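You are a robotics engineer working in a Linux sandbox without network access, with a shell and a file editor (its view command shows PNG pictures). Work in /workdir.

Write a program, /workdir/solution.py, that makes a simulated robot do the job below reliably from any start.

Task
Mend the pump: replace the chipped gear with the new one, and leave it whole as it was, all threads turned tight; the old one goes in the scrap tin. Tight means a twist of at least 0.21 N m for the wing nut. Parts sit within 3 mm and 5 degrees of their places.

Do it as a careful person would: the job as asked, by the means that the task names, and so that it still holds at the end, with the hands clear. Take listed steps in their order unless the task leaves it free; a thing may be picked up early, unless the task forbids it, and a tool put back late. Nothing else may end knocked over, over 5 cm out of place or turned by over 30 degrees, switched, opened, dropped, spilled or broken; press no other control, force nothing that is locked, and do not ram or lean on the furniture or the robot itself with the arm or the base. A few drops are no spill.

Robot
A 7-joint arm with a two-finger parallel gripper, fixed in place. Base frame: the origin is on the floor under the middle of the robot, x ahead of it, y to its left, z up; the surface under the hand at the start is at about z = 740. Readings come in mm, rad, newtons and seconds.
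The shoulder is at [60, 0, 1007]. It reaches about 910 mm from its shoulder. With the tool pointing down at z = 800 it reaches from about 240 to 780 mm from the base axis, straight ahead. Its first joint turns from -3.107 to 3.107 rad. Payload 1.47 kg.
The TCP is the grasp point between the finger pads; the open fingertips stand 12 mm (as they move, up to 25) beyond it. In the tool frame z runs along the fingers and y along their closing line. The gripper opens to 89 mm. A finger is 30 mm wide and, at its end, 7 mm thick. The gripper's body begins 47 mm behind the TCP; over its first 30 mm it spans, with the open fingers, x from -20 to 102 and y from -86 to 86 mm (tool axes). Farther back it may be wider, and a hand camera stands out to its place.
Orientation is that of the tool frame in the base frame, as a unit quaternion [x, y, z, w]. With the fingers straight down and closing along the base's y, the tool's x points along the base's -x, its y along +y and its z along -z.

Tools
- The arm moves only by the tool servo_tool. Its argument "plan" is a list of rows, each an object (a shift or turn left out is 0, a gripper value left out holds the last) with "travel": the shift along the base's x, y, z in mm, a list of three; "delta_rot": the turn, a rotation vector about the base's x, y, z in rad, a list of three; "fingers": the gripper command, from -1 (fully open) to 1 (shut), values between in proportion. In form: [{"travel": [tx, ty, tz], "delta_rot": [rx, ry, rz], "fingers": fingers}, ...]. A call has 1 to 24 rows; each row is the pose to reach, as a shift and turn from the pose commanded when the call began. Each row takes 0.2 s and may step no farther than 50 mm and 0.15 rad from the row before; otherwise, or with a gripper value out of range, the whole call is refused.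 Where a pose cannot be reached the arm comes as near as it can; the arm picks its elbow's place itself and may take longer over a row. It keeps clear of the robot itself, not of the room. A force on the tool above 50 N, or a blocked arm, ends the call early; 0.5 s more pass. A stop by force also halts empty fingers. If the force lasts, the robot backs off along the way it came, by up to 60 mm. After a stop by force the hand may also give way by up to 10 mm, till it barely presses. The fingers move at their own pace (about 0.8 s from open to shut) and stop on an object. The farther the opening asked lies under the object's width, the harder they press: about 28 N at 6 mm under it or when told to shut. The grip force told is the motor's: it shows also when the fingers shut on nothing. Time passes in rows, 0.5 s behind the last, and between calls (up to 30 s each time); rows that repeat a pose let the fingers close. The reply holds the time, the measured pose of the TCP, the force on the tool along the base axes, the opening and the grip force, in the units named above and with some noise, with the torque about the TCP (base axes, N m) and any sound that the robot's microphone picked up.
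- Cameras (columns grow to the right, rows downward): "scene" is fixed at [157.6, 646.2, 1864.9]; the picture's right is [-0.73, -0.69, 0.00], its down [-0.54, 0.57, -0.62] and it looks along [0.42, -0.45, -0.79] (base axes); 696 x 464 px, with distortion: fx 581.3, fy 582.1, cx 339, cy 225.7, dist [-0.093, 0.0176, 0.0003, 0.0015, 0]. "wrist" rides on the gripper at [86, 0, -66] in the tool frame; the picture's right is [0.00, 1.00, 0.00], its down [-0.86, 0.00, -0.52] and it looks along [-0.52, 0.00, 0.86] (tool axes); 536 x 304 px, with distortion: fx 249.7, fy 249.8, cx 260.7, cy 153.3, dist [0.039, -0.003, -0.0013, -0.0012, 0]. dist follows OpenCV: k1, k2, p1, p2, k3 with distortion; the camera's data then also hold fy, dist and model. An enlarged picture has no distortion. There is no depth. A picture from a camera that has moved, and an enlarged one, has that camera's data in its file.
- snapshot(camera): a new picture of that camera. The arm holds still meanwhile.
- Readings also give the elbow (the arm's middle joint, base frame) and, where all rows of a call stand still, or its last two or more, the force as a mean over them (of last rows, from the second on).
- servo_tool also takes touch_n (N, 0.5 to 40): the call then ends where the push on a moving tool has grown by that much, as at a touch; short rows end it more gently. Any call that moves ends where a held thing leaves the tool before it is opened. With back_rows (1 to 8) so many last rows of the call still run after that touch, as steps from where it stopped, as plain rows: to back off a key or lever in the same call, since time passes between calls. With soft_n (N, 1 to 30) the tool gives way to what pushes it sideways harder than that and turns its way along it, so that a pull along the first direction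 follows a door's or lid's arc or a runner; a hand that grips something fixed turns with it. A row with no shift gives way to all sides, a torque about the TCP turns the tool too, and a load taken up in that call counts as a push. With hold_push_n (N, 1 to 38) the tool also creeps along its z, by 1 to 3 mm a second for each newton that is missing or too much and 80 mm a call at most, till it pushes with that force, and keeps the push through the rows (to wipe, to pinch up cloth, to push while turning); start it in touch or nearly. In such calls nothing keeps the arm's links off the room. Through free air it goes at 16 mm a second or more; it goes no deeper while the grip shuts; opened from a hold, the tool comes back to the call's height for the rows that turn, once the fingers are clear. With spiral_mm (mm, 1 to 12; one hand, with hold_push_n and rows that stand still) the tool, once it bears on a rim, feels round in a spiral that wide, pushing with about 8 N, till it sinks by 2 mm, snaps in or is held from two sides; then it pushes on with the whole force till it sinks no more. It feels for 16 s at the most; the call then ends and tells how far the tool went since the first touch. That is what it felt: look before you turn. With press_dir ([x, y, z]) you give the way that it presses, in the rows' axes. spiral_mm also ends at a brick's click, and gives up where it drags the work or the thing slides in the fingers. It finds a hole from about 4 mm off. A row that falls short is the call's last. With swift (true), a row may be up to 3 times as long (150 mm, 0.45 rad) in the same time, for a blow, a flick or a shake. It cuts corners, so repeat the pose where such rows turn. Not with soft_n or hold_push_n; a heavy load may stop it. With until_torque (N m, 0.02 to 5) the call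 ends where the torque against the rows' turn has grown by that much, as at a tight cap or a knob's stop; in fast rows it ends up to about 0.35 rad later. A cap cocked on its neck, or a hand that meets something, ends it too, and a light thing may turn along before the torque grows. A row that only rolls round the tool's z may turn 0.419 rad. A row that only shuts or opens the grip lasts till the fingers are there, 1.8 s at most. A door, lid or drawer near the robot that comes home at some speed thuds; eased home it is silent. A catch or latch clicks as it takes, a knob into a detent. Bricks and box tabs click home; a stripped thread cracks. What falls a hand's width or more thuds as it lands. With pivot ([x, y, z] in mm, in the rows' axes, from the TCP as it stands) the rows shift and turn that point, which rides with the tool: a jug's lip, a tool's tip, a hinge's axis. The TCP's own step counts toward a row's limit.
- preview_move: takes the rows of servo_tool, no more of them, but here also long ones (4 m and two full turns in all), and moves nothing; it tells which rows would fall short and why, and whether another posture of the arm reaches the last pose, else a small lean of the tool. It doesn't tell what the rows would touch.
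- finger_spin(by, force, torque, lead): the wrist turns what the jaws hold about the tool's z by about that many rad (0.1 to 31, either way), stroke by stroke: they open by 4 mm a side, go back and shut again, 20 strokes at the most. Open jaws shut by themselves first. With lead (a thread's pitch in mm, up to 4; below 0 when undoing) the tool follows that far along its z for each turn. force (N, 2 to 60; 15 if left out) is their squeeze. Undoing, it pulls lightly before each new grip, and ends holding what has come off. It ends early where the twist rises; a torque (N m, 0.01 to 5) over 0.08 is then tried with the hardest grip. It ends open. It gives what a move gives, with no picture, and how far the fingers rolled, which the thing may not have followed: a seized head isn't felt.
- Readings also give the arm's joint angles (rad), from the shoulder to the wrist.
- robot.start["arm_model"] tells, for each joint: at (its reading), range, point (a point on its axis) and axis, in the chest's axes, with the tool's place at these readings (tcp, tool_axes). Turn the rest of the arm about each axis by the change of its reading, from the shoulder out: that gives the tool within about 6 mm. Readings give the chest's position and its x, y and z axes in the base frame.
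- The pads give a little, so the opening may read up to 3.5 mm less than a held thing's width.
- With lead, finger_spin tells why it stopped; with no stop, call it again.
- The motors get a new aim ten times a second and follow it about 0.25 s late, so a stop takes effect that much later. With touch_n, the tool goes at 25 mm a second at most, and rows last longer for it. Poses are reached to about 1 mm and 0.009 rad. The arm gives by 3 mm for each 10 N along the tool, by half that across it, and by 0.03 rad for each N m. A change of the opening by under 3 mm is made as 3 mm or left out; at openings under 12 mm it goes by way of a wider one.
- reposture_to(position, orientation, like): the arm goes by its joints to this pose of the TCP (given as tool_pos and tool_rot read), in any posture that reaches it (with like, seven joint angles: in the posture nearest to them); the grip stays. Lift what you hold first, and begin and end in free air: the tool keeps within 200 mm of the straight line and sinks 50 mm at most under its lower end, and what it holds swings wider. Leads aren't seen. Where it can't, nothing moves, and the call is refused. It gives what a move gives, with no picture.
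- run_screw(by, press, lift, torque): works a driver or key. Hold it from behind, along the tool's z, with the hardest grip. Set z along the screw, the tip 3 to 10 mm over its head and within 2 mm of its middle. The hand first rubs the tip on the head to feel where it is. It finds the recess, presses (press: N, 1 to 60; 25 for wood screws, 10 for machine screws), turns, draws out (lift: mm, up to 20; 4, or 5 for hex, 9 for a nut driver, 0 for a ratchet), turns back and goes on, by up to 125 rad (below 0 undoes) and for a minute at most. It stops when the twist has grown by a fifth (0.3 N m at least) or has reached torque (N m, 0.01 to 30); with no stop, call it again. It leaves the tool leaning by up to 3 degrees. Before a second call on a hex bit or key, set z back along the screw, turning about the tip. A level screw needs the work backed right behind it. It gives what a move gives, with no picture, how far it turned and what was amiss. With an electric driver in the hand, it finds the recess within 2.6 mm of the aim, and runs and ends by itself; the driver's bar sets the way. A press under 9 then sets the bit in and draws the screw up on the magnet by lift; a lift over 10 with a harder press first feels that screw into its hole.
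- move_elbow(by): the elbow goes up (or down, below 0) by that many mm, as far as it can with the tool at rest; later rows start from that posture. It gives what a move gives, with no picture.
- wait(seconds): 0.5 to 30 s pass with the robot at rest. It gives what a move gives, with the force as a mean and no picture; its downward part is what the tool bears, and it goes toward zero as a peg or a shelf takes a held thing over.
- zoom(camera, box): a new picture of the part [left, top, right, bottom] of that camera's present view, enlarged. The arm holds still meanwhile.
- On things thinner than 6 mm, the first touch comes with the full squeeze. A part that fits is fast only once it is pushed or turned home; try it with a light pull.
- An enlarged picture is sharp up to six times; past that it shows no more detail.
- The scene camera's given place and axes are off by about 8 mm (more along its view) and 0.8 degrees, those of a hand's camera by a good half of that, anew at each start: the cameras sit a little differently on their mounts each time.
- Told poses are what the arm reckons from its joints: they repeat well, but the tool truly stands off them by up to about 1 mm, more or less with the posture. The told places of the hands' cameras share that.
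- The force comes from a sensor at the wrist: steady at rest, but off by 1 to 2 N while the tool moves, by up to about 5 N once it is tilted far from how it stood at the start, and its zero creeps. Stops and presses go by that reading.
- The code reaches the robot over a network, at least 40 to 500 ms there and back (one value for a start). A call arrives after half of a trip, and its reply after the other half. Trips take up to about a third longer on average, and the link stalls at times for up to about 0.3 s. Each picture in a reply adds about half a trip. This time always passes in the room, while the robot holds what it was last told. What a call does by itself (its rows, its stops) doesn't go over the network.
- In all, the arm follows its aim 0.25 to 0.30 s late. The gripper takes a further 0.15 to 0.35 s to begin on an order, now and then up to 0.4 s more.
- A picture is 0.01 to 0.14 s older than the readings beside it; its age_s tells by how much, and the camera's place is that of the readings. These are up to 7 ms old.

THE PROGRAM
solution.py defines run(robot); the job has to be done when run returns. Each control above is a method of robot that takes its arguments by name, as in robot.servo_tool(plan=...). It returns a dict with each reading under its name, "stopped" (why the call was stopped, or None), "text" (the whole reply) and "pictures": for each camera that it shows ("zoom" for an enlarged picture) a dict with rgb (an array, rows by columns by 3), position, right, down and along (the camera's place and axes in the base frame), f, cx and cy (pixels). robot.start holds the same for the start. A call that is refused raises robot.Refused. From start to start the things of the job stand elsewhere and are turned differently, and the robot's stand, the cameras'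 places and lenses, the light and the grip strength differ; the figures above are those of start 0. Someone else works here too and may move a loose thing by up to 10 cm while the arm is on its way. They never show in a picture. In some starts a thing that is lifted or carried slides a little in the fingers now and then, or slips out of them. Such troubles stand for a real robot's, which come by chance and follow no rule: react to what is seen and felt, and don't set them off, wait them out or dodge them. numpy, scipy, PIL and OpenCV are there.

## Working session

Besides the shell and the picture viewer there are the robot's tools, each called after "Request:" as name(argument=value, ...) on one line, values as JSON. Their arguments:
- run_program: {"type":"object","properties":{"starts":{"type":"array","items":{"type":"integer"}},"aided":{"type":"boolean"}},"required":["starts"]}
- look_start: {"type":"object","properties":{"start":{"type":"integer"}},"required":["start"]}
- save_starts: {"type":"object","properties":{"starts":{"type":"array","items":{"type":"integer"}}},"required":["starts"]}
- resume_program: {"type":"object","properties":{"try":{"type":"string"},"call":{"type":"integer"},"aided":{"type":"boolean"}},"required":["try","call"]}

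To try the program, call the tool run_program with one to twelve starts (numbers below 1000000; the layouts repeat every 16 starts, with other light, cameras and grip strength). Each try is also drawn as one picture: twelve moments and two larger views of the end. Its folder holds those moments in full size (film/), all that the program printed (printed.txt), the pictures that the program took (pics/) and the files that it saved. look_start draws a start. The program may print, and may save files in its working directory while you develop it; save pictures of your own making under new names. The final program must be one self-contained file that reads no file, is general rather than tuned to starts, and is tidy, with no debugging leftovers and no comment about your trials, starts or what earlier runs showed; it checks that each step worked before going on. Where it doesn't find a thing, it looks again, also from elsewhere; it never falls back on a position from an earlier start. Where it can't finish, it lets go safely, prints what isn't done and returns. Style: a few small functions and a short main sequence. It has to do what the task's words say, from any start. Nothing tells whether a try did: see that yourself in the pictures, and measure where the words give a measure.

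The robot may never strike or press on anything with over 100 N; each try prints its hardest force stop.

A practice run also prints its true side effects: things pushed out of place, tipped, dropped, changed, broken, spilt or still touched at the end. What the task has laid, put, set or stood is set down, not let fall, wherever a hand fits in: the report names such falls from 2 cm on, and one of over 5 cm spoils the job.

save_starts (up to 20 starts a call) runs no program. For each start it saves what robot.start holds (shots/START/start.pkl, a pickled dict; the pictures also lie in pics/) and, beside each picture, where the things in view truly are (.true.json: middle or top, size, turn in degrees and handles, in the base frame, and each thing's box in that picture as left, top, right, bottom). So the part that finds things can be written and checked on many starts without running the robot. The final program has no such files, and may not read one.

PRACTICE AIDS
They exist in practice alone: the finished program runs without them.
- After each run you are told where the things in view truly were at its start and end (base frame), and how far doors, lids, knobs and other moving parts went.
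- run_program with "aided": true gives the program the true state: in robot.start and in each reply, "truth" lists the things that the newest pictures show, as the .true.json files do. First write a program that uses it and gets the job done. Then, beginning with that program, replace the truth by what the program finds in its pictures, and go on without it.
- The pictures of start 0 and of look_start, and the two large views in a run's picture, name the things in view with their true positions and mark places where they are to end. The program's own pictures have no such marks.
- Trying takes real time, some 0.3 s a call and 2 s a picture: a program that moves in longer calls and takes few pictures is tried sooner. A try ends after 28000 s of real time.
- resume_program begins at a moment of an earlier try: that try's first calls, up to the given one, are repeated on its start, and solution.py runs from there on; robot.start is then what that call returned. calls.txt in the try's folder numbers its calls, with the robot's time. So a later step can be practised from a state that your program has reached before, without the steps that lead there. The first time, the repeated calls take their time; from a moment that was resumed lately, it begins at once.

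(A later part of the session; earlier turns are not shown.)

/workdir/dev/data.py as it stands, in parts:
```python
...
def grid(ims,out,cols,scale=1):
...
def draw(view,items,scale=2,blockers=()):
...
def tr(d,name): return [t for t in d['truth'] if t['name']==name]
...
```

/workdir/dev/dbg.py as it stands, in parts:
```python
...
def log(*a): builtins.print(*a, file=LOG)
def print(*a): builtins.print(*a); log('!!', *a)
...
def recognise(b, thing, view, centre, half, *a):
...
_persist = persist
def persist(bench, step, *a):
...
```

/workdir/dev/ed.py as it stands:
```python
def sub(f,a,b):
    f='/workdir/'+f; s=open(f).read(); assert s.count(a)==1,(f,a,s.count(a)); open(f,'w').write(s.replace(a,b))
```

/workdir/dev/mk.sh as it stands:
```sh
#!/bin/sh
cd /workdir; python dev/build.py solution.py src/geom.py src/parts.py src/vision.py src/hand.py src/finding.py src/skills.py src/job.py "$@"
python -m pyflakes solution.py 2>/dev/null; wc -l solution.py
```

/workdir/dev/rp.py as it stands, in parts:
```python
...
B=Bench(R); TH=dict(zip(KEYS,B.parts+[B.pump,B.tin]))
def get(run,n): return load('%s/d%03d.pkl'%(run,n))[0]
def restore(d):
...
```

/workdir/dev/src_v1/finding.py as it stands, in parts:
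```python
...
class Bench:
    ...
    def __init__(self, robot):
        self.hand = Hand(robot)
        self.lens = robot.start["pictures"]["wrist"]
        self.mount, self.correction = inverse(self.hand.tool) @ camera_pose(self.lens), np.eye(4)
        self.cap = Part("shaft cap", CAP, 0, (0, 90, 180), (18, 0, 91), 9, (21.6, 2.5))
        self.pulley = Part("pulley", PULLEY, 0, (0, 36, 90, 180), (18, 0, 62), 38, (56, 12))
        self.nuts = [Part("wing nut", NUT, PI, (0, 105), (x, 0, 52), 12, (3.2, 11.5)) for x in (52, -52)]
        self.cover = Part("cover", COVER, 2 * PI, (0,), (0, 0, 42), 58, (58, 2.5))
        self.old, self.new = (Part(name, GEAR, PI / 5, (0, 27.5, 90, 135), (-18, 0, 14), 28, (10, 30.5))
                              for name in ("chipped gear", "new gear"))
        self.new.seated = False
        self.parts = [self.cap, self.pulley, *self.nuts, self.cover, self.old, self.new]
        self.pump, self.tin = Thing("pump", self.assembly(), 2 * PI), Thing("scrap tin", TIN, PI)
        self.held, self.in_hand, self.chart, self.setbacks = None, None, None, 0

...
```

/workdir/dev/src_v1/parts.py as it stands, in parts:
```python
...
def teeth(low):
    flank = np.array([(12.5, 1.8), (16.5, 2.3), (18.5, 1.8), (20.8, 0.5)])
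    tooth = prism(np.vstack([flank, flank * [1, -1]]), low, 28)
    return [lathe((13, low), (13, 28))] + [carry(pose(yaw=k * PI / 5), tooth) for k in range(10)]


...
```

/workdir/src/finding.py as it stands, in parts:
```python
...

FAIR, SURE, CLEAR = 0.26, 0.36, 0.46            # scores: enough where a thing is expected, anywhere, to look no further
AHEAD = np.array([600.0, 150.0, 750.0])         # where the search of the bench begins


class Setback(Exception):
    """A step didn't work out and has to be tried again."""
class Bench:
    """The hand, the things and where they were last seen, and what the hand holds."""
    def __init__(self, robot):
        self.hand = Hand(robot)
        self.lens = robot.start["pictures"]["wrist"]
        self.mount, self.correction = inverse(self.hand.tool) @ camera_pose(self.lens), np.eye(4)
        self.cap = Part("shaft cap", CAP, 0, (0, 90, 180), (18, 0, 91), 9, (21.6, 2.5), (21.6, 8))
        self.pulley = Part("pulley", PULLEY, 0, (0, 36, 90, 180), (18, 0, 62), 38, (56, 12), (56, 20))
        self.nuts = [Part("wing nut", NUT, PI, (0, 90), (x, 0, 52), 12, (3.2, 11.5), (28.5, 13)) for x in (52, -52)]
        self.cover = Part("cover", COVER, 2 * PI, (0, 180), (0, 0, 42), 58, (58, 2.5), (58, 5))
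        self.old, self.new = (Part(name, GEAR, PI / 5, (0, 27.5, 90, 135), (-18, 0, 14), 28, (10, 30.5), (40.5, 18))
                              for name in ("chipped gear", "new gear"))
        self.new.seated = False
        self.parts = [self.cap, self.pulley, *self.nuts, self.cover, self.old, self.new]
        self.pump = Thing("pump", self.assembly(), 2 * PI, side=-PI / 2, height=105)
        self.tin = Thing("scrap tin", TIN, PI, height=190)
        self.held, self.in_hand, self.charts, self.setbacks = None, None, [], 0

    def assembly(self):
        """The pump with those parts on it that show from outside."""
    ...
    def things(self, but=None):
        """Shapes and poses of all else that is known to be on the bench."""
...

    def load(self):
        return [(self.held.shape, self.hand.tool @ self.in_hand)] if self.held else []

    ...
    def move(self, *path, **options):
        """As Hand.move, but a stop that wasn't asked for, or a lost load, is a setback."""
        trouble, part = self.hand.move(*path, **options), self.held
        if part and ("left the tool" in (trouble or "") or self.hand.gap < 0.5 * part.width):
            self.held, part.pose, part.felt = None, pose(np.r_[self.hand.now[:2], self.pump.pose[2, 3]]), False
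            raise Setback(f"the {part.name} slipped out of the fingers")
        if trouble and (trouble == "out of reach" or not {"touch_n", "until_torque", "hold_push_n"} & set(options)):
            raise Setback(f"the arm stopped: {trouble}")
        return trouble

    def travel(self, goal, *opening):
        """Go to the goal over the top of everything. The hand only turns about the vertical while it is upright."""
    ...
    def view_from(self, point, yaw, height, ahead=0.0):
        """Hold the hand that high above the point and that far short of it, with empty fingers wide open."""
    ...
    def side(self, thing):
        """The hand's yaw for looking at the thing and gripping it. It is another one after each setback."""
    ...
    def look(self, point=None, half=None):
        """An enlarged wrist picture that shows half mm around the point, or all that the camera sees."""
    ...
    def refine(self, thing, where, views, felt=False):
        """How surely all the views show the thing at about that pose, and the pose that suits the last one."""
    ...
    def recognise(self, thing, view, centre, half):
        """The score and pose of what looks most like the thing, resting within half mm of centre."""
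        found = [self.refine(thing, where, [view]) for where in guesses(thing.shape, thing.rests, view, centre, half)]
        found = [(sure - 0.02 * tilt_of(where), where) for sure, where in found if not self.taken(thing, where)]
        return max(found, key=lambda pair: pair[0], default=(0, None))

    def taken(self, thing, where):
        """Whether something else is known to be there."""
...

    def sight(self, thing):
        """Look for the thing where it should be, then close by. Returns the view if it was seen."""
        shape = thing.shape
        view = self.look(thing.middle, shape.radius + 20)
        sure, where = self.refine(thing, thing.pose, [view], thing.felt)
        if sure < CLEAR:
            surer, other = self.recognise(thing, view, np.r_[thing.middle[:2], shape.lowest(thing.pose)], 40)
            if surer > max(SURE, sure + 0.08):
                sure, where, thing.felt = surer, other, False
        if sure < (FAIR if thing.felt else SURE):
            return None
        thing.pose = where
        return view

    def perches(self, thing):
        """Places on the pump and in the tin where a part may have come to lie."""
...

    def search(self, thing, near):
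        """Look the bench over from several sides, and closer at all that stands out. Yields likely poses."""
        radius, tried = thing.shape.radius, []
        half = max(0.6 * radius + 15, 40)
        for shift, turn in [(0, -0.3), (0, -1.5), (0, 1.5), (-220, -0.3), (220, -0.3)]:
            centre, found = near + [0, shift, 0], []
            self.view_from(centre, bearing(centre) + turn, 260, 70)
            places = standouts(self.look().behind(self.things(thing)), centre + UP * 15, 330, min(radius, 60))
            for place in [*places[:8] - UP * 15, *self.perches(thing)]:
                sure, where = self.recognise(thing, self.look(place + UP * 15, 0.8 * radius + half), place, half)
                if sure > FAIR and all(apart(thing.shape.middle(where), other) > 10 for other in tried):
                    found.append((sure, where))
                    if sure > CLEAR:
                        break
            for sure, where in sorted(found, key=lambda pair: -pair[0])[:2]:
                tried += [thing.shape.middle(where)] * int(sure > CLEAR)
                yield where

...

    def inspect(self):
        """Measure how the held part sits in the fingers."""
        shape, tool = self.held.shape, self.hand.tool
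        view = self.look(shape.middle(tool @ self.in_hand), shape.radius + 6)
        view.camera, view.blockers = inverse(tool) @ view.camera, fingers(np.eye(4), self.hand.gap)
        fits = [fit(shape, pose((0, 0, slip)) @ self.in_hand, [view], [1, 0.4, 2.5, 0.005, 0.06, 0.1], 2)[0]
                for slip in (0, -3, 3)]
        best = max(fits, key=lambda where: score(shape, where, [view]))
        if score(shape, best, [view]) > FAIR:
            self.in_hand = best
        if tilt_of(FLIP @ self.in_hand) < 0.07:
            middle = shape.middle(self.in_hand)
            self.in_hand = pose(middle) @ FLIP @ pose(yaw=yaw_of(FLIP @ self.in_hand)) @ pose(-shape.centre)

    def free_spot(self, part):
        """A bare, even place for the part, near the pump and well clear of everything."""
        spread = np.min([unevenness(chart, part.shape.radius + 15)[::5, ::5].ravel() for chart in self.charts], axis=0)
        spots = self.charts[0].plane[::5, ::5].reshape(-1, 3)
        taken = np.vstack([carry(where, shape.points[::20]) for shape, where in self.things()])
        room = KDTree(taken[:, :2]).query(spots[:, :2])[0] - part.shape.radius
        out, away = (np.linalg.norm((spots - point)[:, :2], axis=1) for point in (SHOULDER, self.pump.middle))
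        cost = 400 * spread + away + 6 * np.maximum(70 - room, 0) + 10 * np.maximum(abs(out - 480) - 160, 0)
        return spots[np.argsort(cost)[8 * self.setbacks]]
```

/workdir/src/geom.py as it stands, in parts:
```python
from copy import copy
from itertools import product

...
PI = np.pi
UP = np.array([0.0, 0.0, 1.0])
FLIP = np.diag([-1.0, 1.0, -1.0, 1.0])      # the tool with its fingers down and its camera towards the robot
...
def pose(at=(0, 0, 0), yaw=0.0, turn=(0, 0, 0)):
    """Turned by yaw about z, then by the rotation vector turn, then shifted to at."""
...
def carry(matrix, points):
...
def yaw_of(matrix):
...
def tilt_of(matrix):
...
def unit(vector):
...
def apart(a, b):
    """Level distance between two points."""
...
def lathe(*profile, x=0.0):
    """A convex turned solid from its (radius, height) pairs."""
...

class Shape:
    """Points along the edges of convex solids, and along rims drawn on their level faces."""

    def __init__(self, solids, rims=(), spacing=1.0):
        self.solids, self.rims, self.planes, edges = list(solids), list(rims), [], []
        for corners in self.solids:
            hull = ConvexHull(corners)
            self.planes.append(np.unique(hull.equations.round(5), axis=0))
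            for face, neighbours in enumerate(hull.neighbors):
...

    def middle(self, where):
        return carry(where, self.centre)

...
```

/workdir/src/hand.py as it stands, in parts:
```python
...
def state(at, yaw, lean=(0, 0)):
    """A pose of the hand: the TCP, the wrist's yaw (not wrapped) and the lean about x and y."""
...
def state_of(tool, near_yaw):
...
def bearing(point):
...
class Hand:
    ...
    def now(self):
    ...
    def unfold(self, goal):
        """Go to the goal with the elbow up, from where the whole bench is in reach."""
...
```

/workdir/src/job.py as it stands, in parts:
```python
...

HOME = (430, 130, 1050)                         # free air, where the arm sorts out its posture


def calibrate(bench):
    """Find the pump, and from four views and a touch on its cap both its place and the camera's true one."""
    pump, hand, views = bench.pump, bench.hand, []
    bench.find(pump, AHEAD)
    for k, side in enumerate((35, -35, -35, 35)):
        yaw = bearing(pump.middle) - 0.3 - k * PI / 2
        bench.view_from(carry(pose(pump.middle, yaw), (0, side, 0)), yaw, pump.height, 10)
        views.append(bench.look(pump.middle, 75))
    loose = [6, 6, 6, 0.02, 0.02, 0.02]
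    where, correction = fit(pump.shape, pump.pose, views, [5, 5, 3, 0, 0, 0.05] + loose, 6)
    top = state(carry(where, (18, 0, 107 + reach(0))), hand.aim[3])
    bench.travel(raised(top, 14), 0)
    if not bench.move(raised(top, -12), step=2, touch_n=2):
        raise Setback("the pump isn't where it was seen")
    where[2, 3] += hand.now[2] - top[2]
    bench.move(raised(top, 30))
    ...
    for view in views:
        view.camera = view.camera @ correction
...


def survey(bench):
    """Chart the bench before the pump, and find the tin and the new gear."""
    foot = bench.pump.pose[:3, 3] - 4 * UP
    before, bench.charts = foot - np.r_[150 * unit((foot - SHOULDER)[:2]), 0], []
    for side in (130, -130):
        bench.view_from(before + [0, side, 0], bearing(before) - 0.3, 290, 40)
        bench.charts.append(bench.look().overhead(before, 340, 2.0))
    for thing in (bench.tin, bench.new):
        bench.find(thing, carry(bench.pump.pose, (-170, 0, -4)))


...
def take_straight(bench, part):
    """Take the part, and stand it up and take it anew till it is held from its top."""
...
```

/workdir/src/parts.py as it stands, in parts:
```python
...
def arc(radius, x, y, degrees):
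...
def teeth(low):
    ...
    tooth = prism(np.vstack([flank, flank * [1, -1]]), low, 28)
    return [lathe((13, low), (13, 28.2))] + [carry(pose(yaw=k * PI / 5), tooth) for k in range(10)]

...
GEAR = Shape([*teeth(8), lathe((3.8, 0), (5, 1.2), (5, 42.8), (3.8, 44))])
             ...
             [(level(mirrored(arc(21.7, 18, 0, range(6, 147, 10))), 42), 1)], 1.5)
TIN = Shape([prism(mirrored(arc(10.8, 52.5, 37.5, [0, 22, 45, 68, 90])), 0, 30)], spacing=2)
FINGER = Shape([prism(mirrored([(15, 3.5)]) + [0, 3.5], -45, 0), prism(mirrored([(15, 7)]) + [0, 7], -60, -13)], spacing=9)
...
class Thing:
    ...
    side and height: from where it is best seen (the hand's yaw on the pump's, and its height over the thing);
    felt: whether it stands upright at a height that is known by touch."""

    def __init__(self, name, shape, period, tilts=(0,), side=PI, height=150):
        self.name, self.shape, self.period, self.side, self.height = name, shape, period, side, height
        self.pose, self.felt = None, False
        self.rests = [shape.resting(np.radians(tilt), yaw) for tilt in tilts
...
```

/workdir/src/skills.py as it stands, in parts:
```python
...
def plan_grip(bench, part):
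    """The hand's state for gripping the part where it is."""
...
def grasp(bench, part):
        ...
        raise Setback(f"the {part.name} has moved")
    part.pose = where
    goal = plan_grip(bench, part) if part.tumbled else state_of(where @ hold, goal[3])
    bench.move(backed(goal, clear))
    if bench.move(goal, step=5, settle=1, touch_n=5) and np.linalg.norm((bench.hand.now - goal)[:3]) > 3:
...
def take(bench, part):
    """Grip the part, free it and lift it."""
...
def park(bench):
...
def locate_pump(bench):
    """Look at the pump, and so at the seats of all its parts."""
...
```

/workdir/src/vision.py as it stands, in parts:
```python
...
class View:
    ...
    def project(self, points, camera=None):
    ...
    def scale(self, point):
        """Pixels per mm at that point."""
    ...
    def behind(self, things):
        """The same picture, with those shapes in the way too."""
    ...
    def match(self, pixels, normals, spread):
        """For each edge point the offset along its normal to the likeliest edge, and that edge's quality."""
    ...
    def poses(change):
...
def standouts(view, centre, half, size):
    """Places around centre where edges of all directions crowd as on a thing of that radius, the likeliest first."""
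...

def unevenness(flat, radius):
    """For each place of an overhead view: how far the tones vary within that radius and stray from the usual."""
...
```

View /workdir/dev/m1.png

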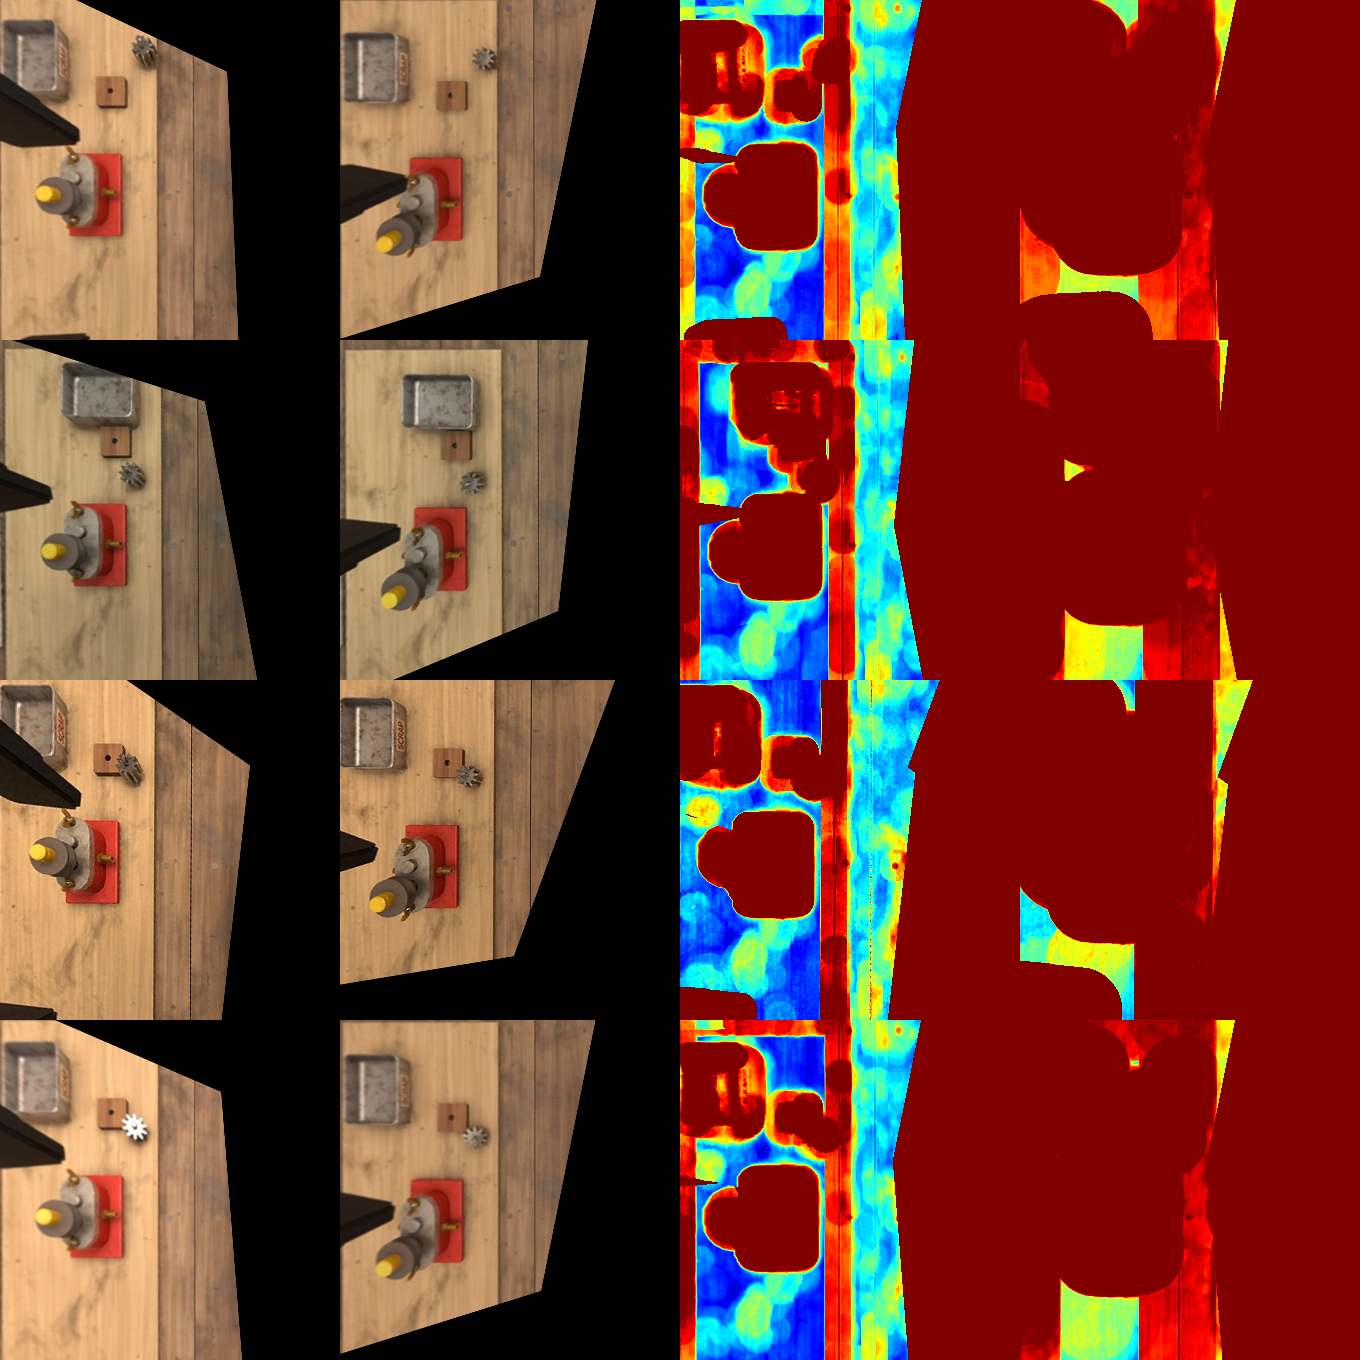

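```bash
cd /workdir/dev; export PYTHONDONTWRITEBYTECODE=1; grep -n "^#31[69] \|^#334 \|^#298 " ../runs/017_start1/log.txt; cat > stats.py <<'E'
import re,glob,sys,numpy as np,collections
S=collections.defaultdict(list)
for pat in sys.argv[1:]:
  for f in glob.glob(f'/workdir/runs/{pat}_start*/log.txt'):
    for l in open(f):
        m=re.match(r'\s+(REFINE\w+|RECOG) (-?[\d.]+) (pump|shaft cap|pulley|wing nut|cover|chipped gear|new gear|scrap tin)(.*)',l)
        if not m: continue
        e=re.search(r'err \[([^\]]*)\] yaw \S+ tilt (\d+)',l); 
        good=False;t=0
        if e:
            v=np.array(e[1].split(),float); t=int(e[2]); tm=float(re.search(r'tilt ([\d.]+) \|',l)[1]); good=np.hypot(*v[:2])<5 and abs(tm-t)<12
        S[(m[3],m[1] if good else 'neg' if m[1]=='RECOG' else 'negref','T' if good and t>45 else '')].append((float(m[2]),*(v if good else (0,0,0))))
for k in sorted(S):
    a=np.array(S[k]); s=np.sort(a[:,0])
    print('%-13s %-9s %s n=%3d'%(*k,len(a)), ('top '+str(s[::-1][:6])) if 'neg' in k[1] else 'low %s med %.2f | xy max %.1f z %.1f..%.1f'%(s[:4],np.median(s),np.hypot(a[:,1],a[:,2]).max(),a[:,3].min(),a[:,3].max()))
E
python stats.py 017
```

```text
407:#298 zoom d085
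441:#316 zoom d101
445:#319 zoom d102
463:#334 zoom d105
chipped gear  RECOG      n=  4 low [0.44 0.45 0.48 0.55] med 0.46 | xy max 2.0 z -0.6..4.5
chipped gear  RECOG     T n= 23 low [0.26 0.29 0.29 0.29] med 0.30 | xy max 2.5 z -3.9..-0.3
chipped gear  REFINE1   T n= 10 low [0.34 0.34 0.35 0.35] med 0.35 | xy max 1.7 z -2.1..0.4
chipped gear  REFINE1f   n=  4 low [0.36 0.38 0.43 0.45] med 0.41 | xy max 1.0 z -0.9..-0.4
chipped gear  REFINE2    n=  1 low [0.38] med 0.38 | xy max 0.8 z 0.6..0.6
chipped gear  REFINE2   T n=  2 low [0.34 0.37] med 0.35 | xy max 1.3 z 0.2..0.8
chipped gear  REFINE2f   n=  2 low [0.38 0.41] med 0.40 | xy max 1.0 z -0.9..-0.4
chipped gear  neg        n=135 top [0.25 0.25 0.25 0.24 0.23 0.22]
chipped gear  negref     n=  5 top [0.23 0.2  0.07 0.05 0.01]
cover         RECOG      n=  1 low [0.67] med 0.67 | xy max 1.4 z -1.6..-1.6
cover         REFINE1f   n=  9 low [0.34 0.53 0.54 0.54] med 0.54 | xy max 2.1 z -0.9..3.3
cover         REFINE2    n=  1 low [0.58] med 0.58 | xy max 1.2 z -0.9..-0.9
cover         REFINE2f   n=  5 low [0.52 0.54 0.55 0.55] med 0.55 | xy max 1.2 z -0.9..-0.2
cover         neg        n=  2 top [0.73 0.62]
cover         negref     n= 30 top [0.73 0.72 0.72 0.72 0.71 0.71]
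new gear      RECOG      n=  3 low [0.46 0.53 0.55] med 0.53 | xy max 1.0 z -2.0..-0.1
new gear      REFINE1    n=  7 low [0.49 0.51 0.53 0.54] med 0.54 | xy max 1.2 z -1.5..-0.4
new gear      REFINE1f   n=  3 low [0.49 0.63 0.74] med 0.63 | xy max 1.1 z -0.9..-0.4
new gear      REFINE2    n=  3 low [0.5  0.53 0.56] med 0.53 | xy max 1.4 z -0.5..0.7
new gear      neg        n= 16 top [0.45 0.2  0.2  0.19 0.17 0.16]
pulley        REFINE1f   n=  8 low [0.52 0.62 0.62 0.64] med 0.65 | xy max 1.4 z -0.9..0.2
pulley        REFINE2f   n=  6 low [0.44 0.45 0.49 0.51] med 0.50 | xy max 1.5 z -0.9..0.2
pump          RECOG      n=  4 low [0.4  0.41 0.46 0.48] med 0.43 | xy max 3.9 z -8.8..-2.0
pump          REFINE1    n=  3 low [0.47 0.49 0.51] med 0.49 | xy max 3.0 z -10.0..-1.5
pump          REFINE1f   n= 69 low [0.47 0.48 0.48 0.48] med 0.53 | xy max 1.8 z -0.9..-0.2
pump          neg        n=  7 top [0.5  0.15 0.14 0.12 0.12 0.1 ]
pump          negref     n=  1 top [0.48]
scrap tin     RECOG      n=  8 low [0.38 0.4  0.41 0.42] med 0.43 | xy max 2.3 z -5.4..-0.2
scrap tin     REFINE1    n= 13 low [0.41 0.57 0.58 0.6 ] med 0.63 | xy max 3.1 z -5.7..-1.0
scrap tin     neg        n= 16 top [0.41 0.41 0.33 0.29 0.28 0.27]
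shaft cap     REFINE1f   n=  8 low [0.86 0.86 0.87 0.88] med 0.88 | xy max 1.1 z -0.9..-0.2
shaft cap     REFINE2f   n=  6 low [0.63 0.64 0.65 0.65] med 0.65 | xy max 1.1 z -0.9..-0.2
wing nut      RECOG      n=  4 low [0.53 0.55 0.63 0.7 ] med 0.59 | xy max 1.9 z -5.0..0.2
wing nut      REFINE1    n=  4 low [0.21 0.67 0.68 0.7 ] med 0.68 | xy max 1.2 z -6.5..-0.4
wing nut      REFINE1f   n= 15 low [0.57 0.59 0.6  0.61] med 0.64 | xy max 1.4 z -0.9..1.0
wing nut      REFINE2    n=  3 low [0.57 0.64 0.67] med 0.64 | xy max 1.2 z -0.1..1.5
wing nut      REFINE2f   n= 11 low [0.58 0.59 0.6  0.63] med 0.65 | xy max 2.7 z -0.9..1.0
wing nut      neg        n=  2 top [0.14 0.03]
wing nut      negref     n=  4 top [0.06 0.03 0.02 0.01]
```

```bash
cd /workdir/dev; export PYTHONDONTWRITEBYTECODE=1; grep -h "RECOG 0.4.* new gear\|RECOG 0.[345].* scrap tin\|RECOG 0.50 pump" ../runs/017_*/log.txt | cut -c1-220; cat > t9.py <<'E'
from rp import *
ims=[]
for n in (85,101,102,105):
    d=get('017_start1',n); v=restore(d); t=tr(d,'chipped gear')[0]
    s,w=B.recognise(B.old,v,np.r_[t['centre'][:2],t['foot_top_z'][0]],20)
    print(n,s,np.degrees(tilt_of(w)),v.grain, v.picture['rgb'].shape)
    px=v.project(GEAR.middle(w)); r=int(32*v.scale(w[:3,3])); sc=400/(2*r)
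    for items in ([],[(GEAR,w)]):
        im=draw(v,items,sc); c=(px*sc).astype(int); im=np.pad(im,((200,200),(200,200),(0,0))); ims.append(im[c[1]:c[1]+400,c[0]:c[0]+400])
grid(ims[::2]+ims[1::2],'m1.png',4)
E
python t9.py
```

```text
    RECOG 0.41 scrap tin [885. 123. 748.] [(0.41, 0), (0.4, 0), (0.25, 0), (0.16, 0)] 0.3s scrap tin at [896.7 122.3 761.3] yaw 179.1 tilt 0.0 | err [156.7 142.3  -5.7] yaw -90.0 tilt 0
    RECOG 0.41 scrap tin [936. 142. 748.] [(0.41, 0), (0.27, 0), (0.25, 0), (0.23, 0)] 0.5s scrap tin at [897.1 122.3 761.1] yaw 179.1 tilt 0.0 | err [157.1 142.3  -5.9] yaw -90.0 tilt 0
    RECOG 0.40 scrap tin [780. -78. 748.] [(0.4, 0), (0.19, 0), (0.19, 0), (0.15, 0)] 0.6s scrap tin at [739.8 -21.5 763. ] yaw 90.0 tilt 0.0 | err [-0.2 -1.5 -4. ] yaw -90.0 tilt 0
    RECOG 0.42 scrap tin [763.  37. 748.] [(0.42, 0), (0.22, 0), (0.21, 0), (0.2, 0)] 0.6s scrap tin at [739.8 -21.6 762.8] yaw 90.0 tilt 0.0 | err [-0.2 -1.6 -4.2] yaw -90.0 tilt 0
    RECOG 0.45 new gear [570.  58. 748.] [(0.45, 16), (0.45, 11), (0.42, 26), (0.22, 84)] 0.9s new gear at [551.9  68.5 771.1] yaw 15.5 tilt 11.2 | err [-1.1  1.5 -1.9] yaw 121.0 tilt 27
    RECOG 0.50 pump [610. 236. 750.] [(0.5, 0), (0.49, 0), (0.49, 0), (0.27, 0)] 1.0s pump at [589.7 283.4 774.9] yaw 89.9 tilt 0.0 | err [ 4.7  3.4 -9.1] yaw -90.0 tilt 0
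    RECOG 0.53 scrap tin [531.  61. 747.] [(0.53, 0), (0.53, 0), (0.32, 0), (0.23, 0)] 0.5s scrap tin at [575.4   1.1 766.8] yaw -0.8 tilt 0.0 | err [ 0.4  2.1 -0.2] yaw -1.0 tilt 0
    RECOG 0.46 new gear [510. 153. 747.] [(0.46, 0), (0.46, 0), (0.41, 17), (0.37, 19)] 0.7s new gear at [515.7 150.4 772.9] yaw 32.1 tilt 0.0 | err [-0.3  0.4 -1.1] yaw -112.0 tilt 0
    RECOG 0.33 scrap tin [976. -57. 748.] [(0.33, 0), (0.33, 0), (0.32, 0), (0.26, 0)] 0.4s scrap tin at [997.  -67.7 761.5] yaw 176.6 tilt 0.0 | err [157.   52.3  -5.5] yaw -90.0 tilt 0
    RECOG 0.45 scrap tin [ 877. -180.  748.] [(0.45, 0), (0.25, 0), (0.23, 0), (0.21, 0)] 0.6s scrap tin at [ 839.3 -120.6  765. ] yaw 89.7 tilt 0.0 | err [-0.7 -0.6 -2. ] yaw -90.0 tilt 0
    RECOG 0.47 scrap tin [864. -64. 748.] [(0.47, 0), (0.22, 0), (0.19, 0), (0.19, 0)] 0.6s scrap tin at [ 839.  -120.4  765.2] yaw 89.7 tilt 0.0 | err [-1.  -0.4 -1.8] yaw -90.0 tilt 0
    RECOG 0.38 scrap tin [829. -76. 748.] [(0.38, 0), (0.19, 0), (0.17, 0), (0.17, 0)] 0.6s scrap tin at [789.9 -19.8 764.6] yaw 90.1 tilt 0.0 | err [-0.1  0.2 -2.4] yaw -90.0 tilt 0
    RECOG 0.41 scrap tin [814.  36. 748.] [(0.41, 0), (0.21, 0), (0.2, 0), (0.2, 0)] 0.6s scrap tin at [790.4 -20.6 763.7] yaw 90.1 tilt 0.0 | err [ 0.4 -0.6 -3.3] yaw -90.0 tilt 0
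85 0.41811722266702417 135.70621497225355 0.020453141596308497 (306, 536, 3)
101 0.4485881287183624 136.08572675465385 0.021823196438469503 (306, 536, 3)
102 0.12707199310702416 95.71741326040555 0.024882645507788625 (306, 536, 3)
105 0.29920461681273347 134.02276776697775 0.03603381949769745 (306, 536, 3)
```

View /workdir/dev/m1.png

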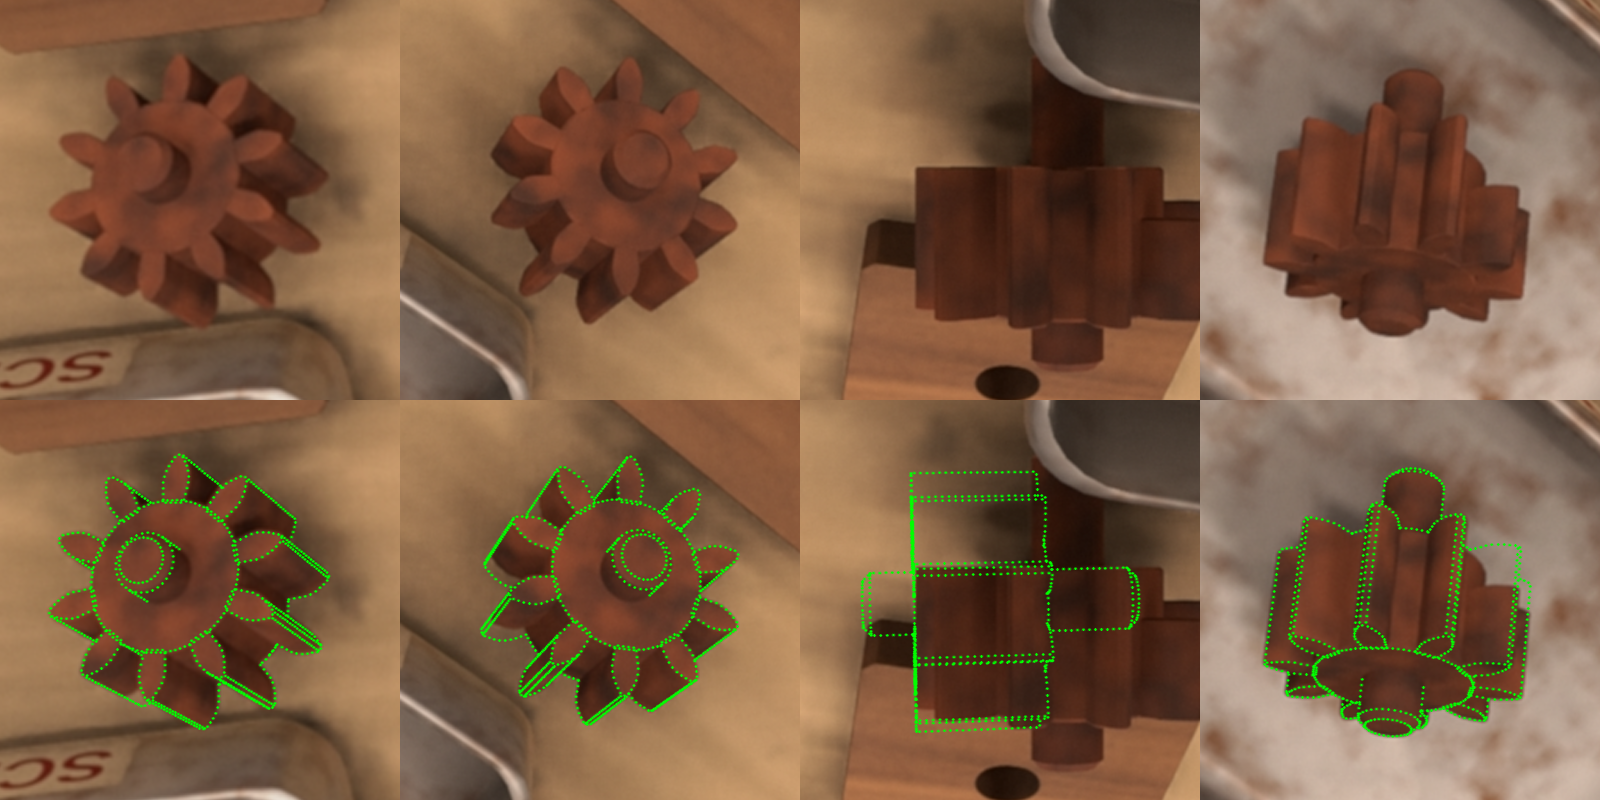

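```bash
cd /workdir/dev; export PYTHONDONTWRITEBYTECODE=1; python - <<'E'
from ed import sub
g='src/geom.py'
s=open('/workdir/'+g).read()
a=s.index('class Shape:'); b=s.index('    def middle(self, where):')
s=s[:a]+'''def faces_of(corners):
    """The planes of a convex solid, and its edges: both ends and the normals of both faces."""
    hull = ConvexHull(corners)
    normals = hull.equations[:, :3]
    edges = [(*corners[np.delete(hull.simplices[face], k)], normals[face], normals[other])
             for face, neighbours in enumerate(hull.neighbors) for k, other in enumerate(neighbours)
             if other > face and normals[face] @ normals[other] < 0.9999]
    return np.unique(hull.equations.round(5), axis=0), edges


def sampled(edges, spacing):
    """Evenly spread along the edges: the point, the tangent and the normals of both faces."""
    return np.array([(a + (b - a) * (i + 0.5) / count, unit(b - a), left, right) for a, b, left, right in edges
                     for count in [max(1, round(np.linalg.norm(b - a) / spacing))] for i in range(count)])


def flush(samples, planes):
    """Which edge samples vanish in a face of another solid."""
    depth = samples[:, 0] @ planes[:, :3].T + planes[:, 3]
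    return (abs(depth.max(1)) < 0.01) & ((samples[:, 2:] * planes[depth.argmax(1), None, :3]).sum(2).max(1) > 0.9999)


class Shape:
    """Points along the edges of convex solids, and along rims drawn on their level faces."""

    def __init__(self, solids, rims=(), spacing=1.0):
        self.solids, self.rims = list(solids), list(rims)
        self.planes, edges = zip(*map(faces_of, self.solids))
        groups = [sampled(own, spacing) for own in edges]
        for k, other in permutations(range(len(groups)), 2):
            groups[k] = groups[k][~flush(groups[k], self.planes[other])]
        groups += [sampled([(a, b, UP * facing, UP * facing) for a, b in zip(ring, np.roll(ring, 1, axis=0))], spacing)
                   for ring, facing in self.rims]
        self.points, self.tangents, self.left, self.right = np.vstack(groups).transpose(1, 0, 2)
        bend = (self.left * self.right).sum(1)
        self.sharp = (bend < 0.8) | (bend > 0.99995)
        self.corners = np.vstack(self.solids)
        self.centre = (self.corners.min(0) + self.corners.max(0)) / 2
        self.radius = np.linalg.norm(self.corners - self.centre, axis=1).max()

'''+s[b:]
s=s.replace('from itertools import product','from itertools import permutations, product')
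open('/workdir/'+g,'w').write(s)
p='src/parts.py'
sub(p,"lathe((13, low), (13, 28.2))]","lathe((13, low), (13, 28))]")
sub(p,"arc(10.8, 52.5, 37.5, [0, 22, 45, 68, 90])), 0, 30)","arc(9.8, 52.5, 37.5, [0, 22, 45, 68, 90])), 0, 30)")
sub(p,'''felt: whether it stands upright at a height that is known by touch."""''','''near: where to search for it; felt: whether it stands upright at a height that is known by touch."""''')
sub(p,"self.pose, self.felt = None, False","self.pose, self.near, self.felt = None, None, False")
v='src/vision.py'
s=open('/workdir/'+v).read(); s=s[:s.index('def unevenness')]+'''def unevenness(flat, half):
    """For each place of an overhead view: how far the tones vary within half (x, y) mm and stray from the usual."""
    window = np.ones((2 * half[::-1] * flat.scale(flat.plane[0, 0])).astype(int))
    spread = sum(cv2.dilate(cv2.medianBlur(np.nan_to_num(sign * flat.tones, nan=9), 5), window, borderValue=(9,) * 3)
                 for sign in (1, -1))
    return spread.max(2) + np.nan_to_num(abs(flat.tones[..., 1] - np.nanmedian(flat.tones[..., 1])))
'''
open('/workdir/'+v,'w').write(s)
f='src/finding.py'
sub(f,"FAIR, SURE, CLEAR = 0.26, 0.36, 0.46 ","FAIR, SURE, CLEAR = 0.26, 0.33, 0.46 ")
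sub(f,"AHEAD = np.array([600.0, 150.0, 750.0])         # where the search of the bench begins\n","")
sub(f,"2 * PI, (0, 180), (0, 0, 42)","2 * PI, (0,), (0, 0, 42)")
sub(f,'''            self.held, part.pose, part.felt = None, pose(np.r_[self.hand.now[:2], self.pump.pose[2, 3]]), False
''','''            self.held, part.pose, part.near = None, None, self.below(self.hand.now)
''')
sub(f,'''    def load(self):''','''    def below(self, point):
        """The place on the bench under that point."""
        return np.r_[point[:2], self.pump.pose[2, 3] - 4]

    def load(self):''')
sub(f,'''        found = [(sure - 0.02 * tilt_of(where), where) for sure, where in found if not self.taken(thing, where)]
        return max(found, key=lambda pair: pair[0], default=(0, None))''','''        found = [(sure, where) for sure, where in found if not self.taken(thing, where)]
        return max(found, key=lambda pair: pair[0] - 0.03 * tilt_of(pair[1]), default=(0, None))''')
sub(f,"def sight(self, thing):","def sight(self, thing, least):")
sub(f,"if sure < (FAIR if thing.felt else SURE):","if sure < least:")
s=open('/workdir/'+f).read()
a=s.index('    def search(self'); b=s.index('    def inspect(self')
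s=s[:a]+'''    def search(self, thing):
        """Look the bench over from several sides, and closer at all that stands out. Yields likely poses."""
        radius, tried = thing.shape.radius, []
        half = max(0.6 * radius + 15, 40)
        for *shift, turn in [(0, 0, -0.3), (0, 0, -1.5), (0, 0, 1.5), (-80, -250, -0.3), (-80, 250, -0.3)]:
            centre, found = thing.near + [*shift, 0], []
            self.view_from(centre, bearing(centre) + turn, 260, 70)
            places = standouts(self.look().behind(self.things(thing)), centre + UP * 15, 240, min(radius, 60))
            for place in sorted([*places[:8] - UP * 15, *self.perches(thing)], key=lambda at: apart(at, centre)):
                sure, where = self.recognise(thing, self.look(place + UP * 15, 0.8 * radius + half), place, half)
                if sure > FAIR and all(apart(thing.shape.middle(where), other) > 10 for other in tried):
                    found.append((sure, where))
                    if sure > CLEAR:
                        tried.append(thing.shape.middle(where))
                        break
            yield from [where for _, where in sorted(found, key=lambda pair: -pair[0])[:2]]

    def see(self, thing, least=FAIR):
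        """Look at the thing from right above, following it if it has shifted. Returns the view if it was seen."""
        for _ in range(3):
            before = thing.middle
            self.view_from(before, self.side(thing), thing.height)
            view = self.sight(thing, least)
            if view is None or apart(before, thing.middle) < 15:
                return view
        return None

    def find(self, thing):
        """Make sure where the thing is, searching for it with an empty hand if need be. Returns a view of it."""
        last = thing.pose
        if last is not None:
            thing.near = self.below(thing.middle)
            if view := self.see(thing):
                return view
        for where in [] if self.held else self.search(thing):
            thing.pose, thing.felt = where, False
            if view := self.see(thing, SURE):
                return view
            thing.pose = last
        raise Setback(f"the {thing.name} isn't to be seen")

'''+s[b:]
open('/workdir/'+f,'w').write(s)
sub(f,'''        spread = np.min([unevenness(chart, part.shape.radius + 15)[::5, ::5].ravel() for chart in self.charts], axis=0)
''','''        half = abs(carry(pose(yaw=yaw_of(self.pump.pose)), part.shape.corners)[:, :2]).max(0) + 18
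        spread = np.min([unevenness(chart, half)[::5, ::5].ravel() for chart in self.charts], axis=0)
''')
k='src/skills.py'
sub(k,'''    part.pose = where
    goal = plan_grip(bench, part) if part.tumbled else state_of(where @ hold, goal[3])
''','''    shift = part.shape.middle(where) - part.middle
    part.pose, goal = where, goal + np.r_[shift, 0, 0, 0] if part.tumbled else state_of(where @ hold, goal[3])
''')
j='src/job.py'
sub(j,'''HOME = (430, 130, 1050)                         # free air, where the arm sorts out its posture
''','''HOME = (430, 130, 1050)                         # free air, where the arm sorts out its posture
AHEAD = np.array([600.0, 150.0, 750.0])         # where the search for the pump begins
''')
sub(j,"    bench.find(pump, AHEAD)\n","    pump.near = AHEAD\n    bench.find(pump)\n")
sub(j,'''    foot = bench.pump.pose[:3, 3] - 4 * UP
''','''    foot = bench.below(bench.pump.middle)
''')
sub(j,"290, 40)","300, 70)")
sub(j,'''        bench.find(thing, carry(bench.pump.pose, (-170, 0, -4)))''','''        thing.near = bench.below(carry(bench.pump.pose, (-170, 0, 0)))
        bench.find(thing)''')
E
cat > t9.py <<'E'
from rp import *
import re,glob
t=time.time(); B.assembly(); print(time.time()-t, len(GEAR.points))
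for n in (85,101,105):
    d=get('017_start1',n); v=restore(d); t=tr(d,'chipped gear')[0]
    s,w=B.recognise(B.old,v,np.r_[t['centre'][:2],t['foot_top_z'][0]],20)
    print(n,s,np.degrees(tilt_of(w)))
for f in sorted(glob.glob('/workdir/runs/017_*/log.txt')):
    run=f.split('/')[3]; L=open(f).read().split('\n'); cnt={}
    for a,b in zip(L,L[1:]):
        m=re.search(r'zoom d(\d+)',a); k=re.match(r'\s+(REFINE1f?|RECOG) (\S+) (scrap tin|new gear|chipped gear)',b)
        if m and k and 'err' in b and cnt.setdefault(k[3],0)<5:
            cnt[k[3]]+=1
            d=get(run,int(m[1])); v=restore(d); th={'scrap tin':B.tin,'new gear':B.new,'chipped gear':B.old}[k[3]]
            at=np.array(re.search(r' at \[([^\]]*)\]',b)[1].split(),float)
            s,w=B.refine(th,th.pose,[v],th.felt) if k[1]!='RECOG' else B.recognise(th,v,np.r_[at[:2],748],40)
            t=tr(d,k[3])[0]
            print(run,k[1],k[3],k[2],'-> %.2f'%s,(th.shape.middle(w)-t['centre']).round(1))
E
python t9.py
```

```text
0.12382650375366211 4324
85 0.5097156748503247 135.74537551804502
101 0.5622535075549302 135.98349320260283
105 0.36791303118892194 134.00336262464415
017_start1 RECOG scrap tin 0.41 -> 0.39 [152.7 141.5  -2.8]
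017_start1 RECOG scrap tin 0.41 -> 0.39 [152.5 141.5  -2.5]
017_start1 RECOG scrap tin 0.40 -> 0.44 [-3.4 -0.1 -0.6]
017_start1 RECOG scrap tin 0.42 -> 0.46 [-3.5 -0.1 -0.5]
017_start1 RECOG scrap tin 0.27 -> 0.29 [ -64.5 -206.    -5.6]
017_start1 RECOG new gear 0.45 -> 0.47 [-0.4  1.4 -2.8]
017_start1 REFINE1 new gear 0.51 -> 0.53 [-0.5  0.8 -1.5]
017_start1 REFINE1f chipped gear 0.36 -> 0.38 [-0.4  0.  -0.4]
017_start1 RECOG chipped gear 0.42 -> 0.53 [-1.2  0.  -0. ]
017_start1 REFINE1 chipped gear 0.50 -> 0.56 [-0.9  0.2  0.3]
017_start1 REFINE1 chipped gear 0.23 -> 0.22 [0.9 1.5 2.8]
017_start1 RECOG chipped gear 0.29 -> 0.40 [-1.5 -1.1 -2.7]
017_start1 REFINE1 new gear 0.49 -> 0.51 [-0.6  0.6 -1.1]
017_start1 REFINE1f new gear 0.49 -> 0.58 [-0.5 -0.1 -0.4]
017_start11 RECOG scrap tin 0.28 -> 0.29 [270.7 148.   -3.7]
017_start11 RECOG scrap tin 0.53 -> 0.49 [-0.1  0.1 -2.1]
017_start11 REFINE1 scrap tin 0.63 -> 0.58 [-0.2  1.2 -0.6]
017_start11 RECOG new gear 0.46 -> 0.48 [-0.4  0.4 -0.9]
017_start11 REFINE1 new gear 0.54 -> 0.55 [-0.1  0.5 -0.8]
017_start11 REFINE1 scrap tin 0.63 -> 0.59 [ 0.   1.6 -0.5]
017_start11 REFINE1f chipped gear 0.38 -> 0.43 [-0.4 -0.  -0.9]
017_start11 REFINE1 scrap tin 0.63 -> 0.58 [-0.1  1.4 -0.5]
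017_start11 REFINE1f chipped gear 0.43 -> 0.47 [ 0.4  0.4 -0.4]
017_start11 REFINE1 new gear 0.53 -> 0.55 [ 0.2  0.9 -1.1]
017_start11 REFINE1f new gear 0.63 -> 0.72 [-0.1  1.1 -0.9]
017_start13 RECOG scrap tin 0.33 -> 0.35 [153.8  38.   -1.8]
017_start13 RECOG scrap tin 0.45 -> 0.44 [-3.9  1.   2. ]
017_start13 RECOG scrap tin 0.47 -> 0.46 [-4.2  1.1  2.1]
017_start13 REFINE1 scrap tin 0.58 -> 0.55 [0.4 0.2 0.1]
017_start13 RECOG new gear 0.55 -> 0.57 [ 0.8 -0.4 -2. ]
017_start13 REFINE1 new gear 0.58 -> 0.60 [ 0.7 -0.  -0.9]
017_start13 REFINE1 scrap tin 0.60 -> 0.56 [ 0.6 -0.4 -0.1]
017_start13 REFINE1f chipped gear 0.45 -> 0.49 [ 1.  -0.2 -0.4]
017_start13 REFINE1 chipped gear 0.05 -> 0.09 [ 1.9 -1.2  2.5]
017_start13 REFINE1 new gear 0.57 -> 0.60 [ 1.1 -0.4 -0.9]
017_start13 REFINE1f new gear 0.74 -> 0.84 [ 1.1 -0.  -0.4]
017_start6 RECOG scrap tin 0.38 -> 0.44 [ 0.   0.3 -1. ]
017_start6 RECOG scrap tin 0.41 -> 0.43 [ 0.2  0.1 -1.2]
017_start6 RECOG scrap tin 0.29 -> 0.09 [-101.  -189.5   -3.9]
017_start6 RECOG scrap tin 0.26 -> 0.26 [-158.8 -180.7   -2.7]
017_start6 REFINE1 scrap tin 0.69 -> 0.67 [-0.4  0.2 -0.8]
017_start6 RECOG new gear 0.53 -> 0.54 [ 0.3  0.3 -0.2]
017_start6 REFINE1 new gear 0.58 -> 0.60 [ 0.1  0.3 -0.3]
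```

```bash
cd /workdir; cat > dev/drop.py <<'E'
def toss(bench, part, rng):
    spot = bench.free_spot(part)
    yaw = bearing(spot) - PI + rng.choice([-1, 1]) * PI / 2
    pitch, height = rng.choice([1.2, -1.2]), rng.uniform(115, 150)
    goal = state_of(pose(spot + UP * height, yaw) @ pose(turn=(0, pitch, 0)) @ FLIP, yaw)
    bench.travel(goal); log('TOSS', part.name, pitch, height)
    part.near, part.pose, bench.held = bench.below(goal), None, None
    bench.move(bench.hand.gap + 20, goal, goal)
def first(bench, part, rng):
    if part.seated: locate_pump(bench)
    take(bench, part); toss(bench, part, rng)
def again(bench, part, rng):
    take_straight(bench, part); toss(bench, part, rng)
def last(bench, part):
    take_straight(bench, part); park(bench)
def _run(robot):
    bench = Bench(robot); rng = np.random.default_rng(int(robot.start['pictures']['wrist']['rgb'].sum()))
    bench.hand.unfold(state(HOME, 0))
    persist(bench, calibrate); persist(bench, survey)
    for part in (bench.cap, bench.pulley, bench.new, bench.nuts[0]):
        for step in (first, again, again) if part in bench.nuts else (first, again):
            log('=====', step.__name__, part.name)
            if not _persist(bench, step, part, rng): print('FAILED', part.name); break
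        else:
            if not persist(bench, last, part): print('FAILED', part.name)
        if bench.held: bench.held = None; bench.move(89)
E
dev/mk.sh dev/dbg.py dev/drop.py
```

```text
1302 solution.py
```

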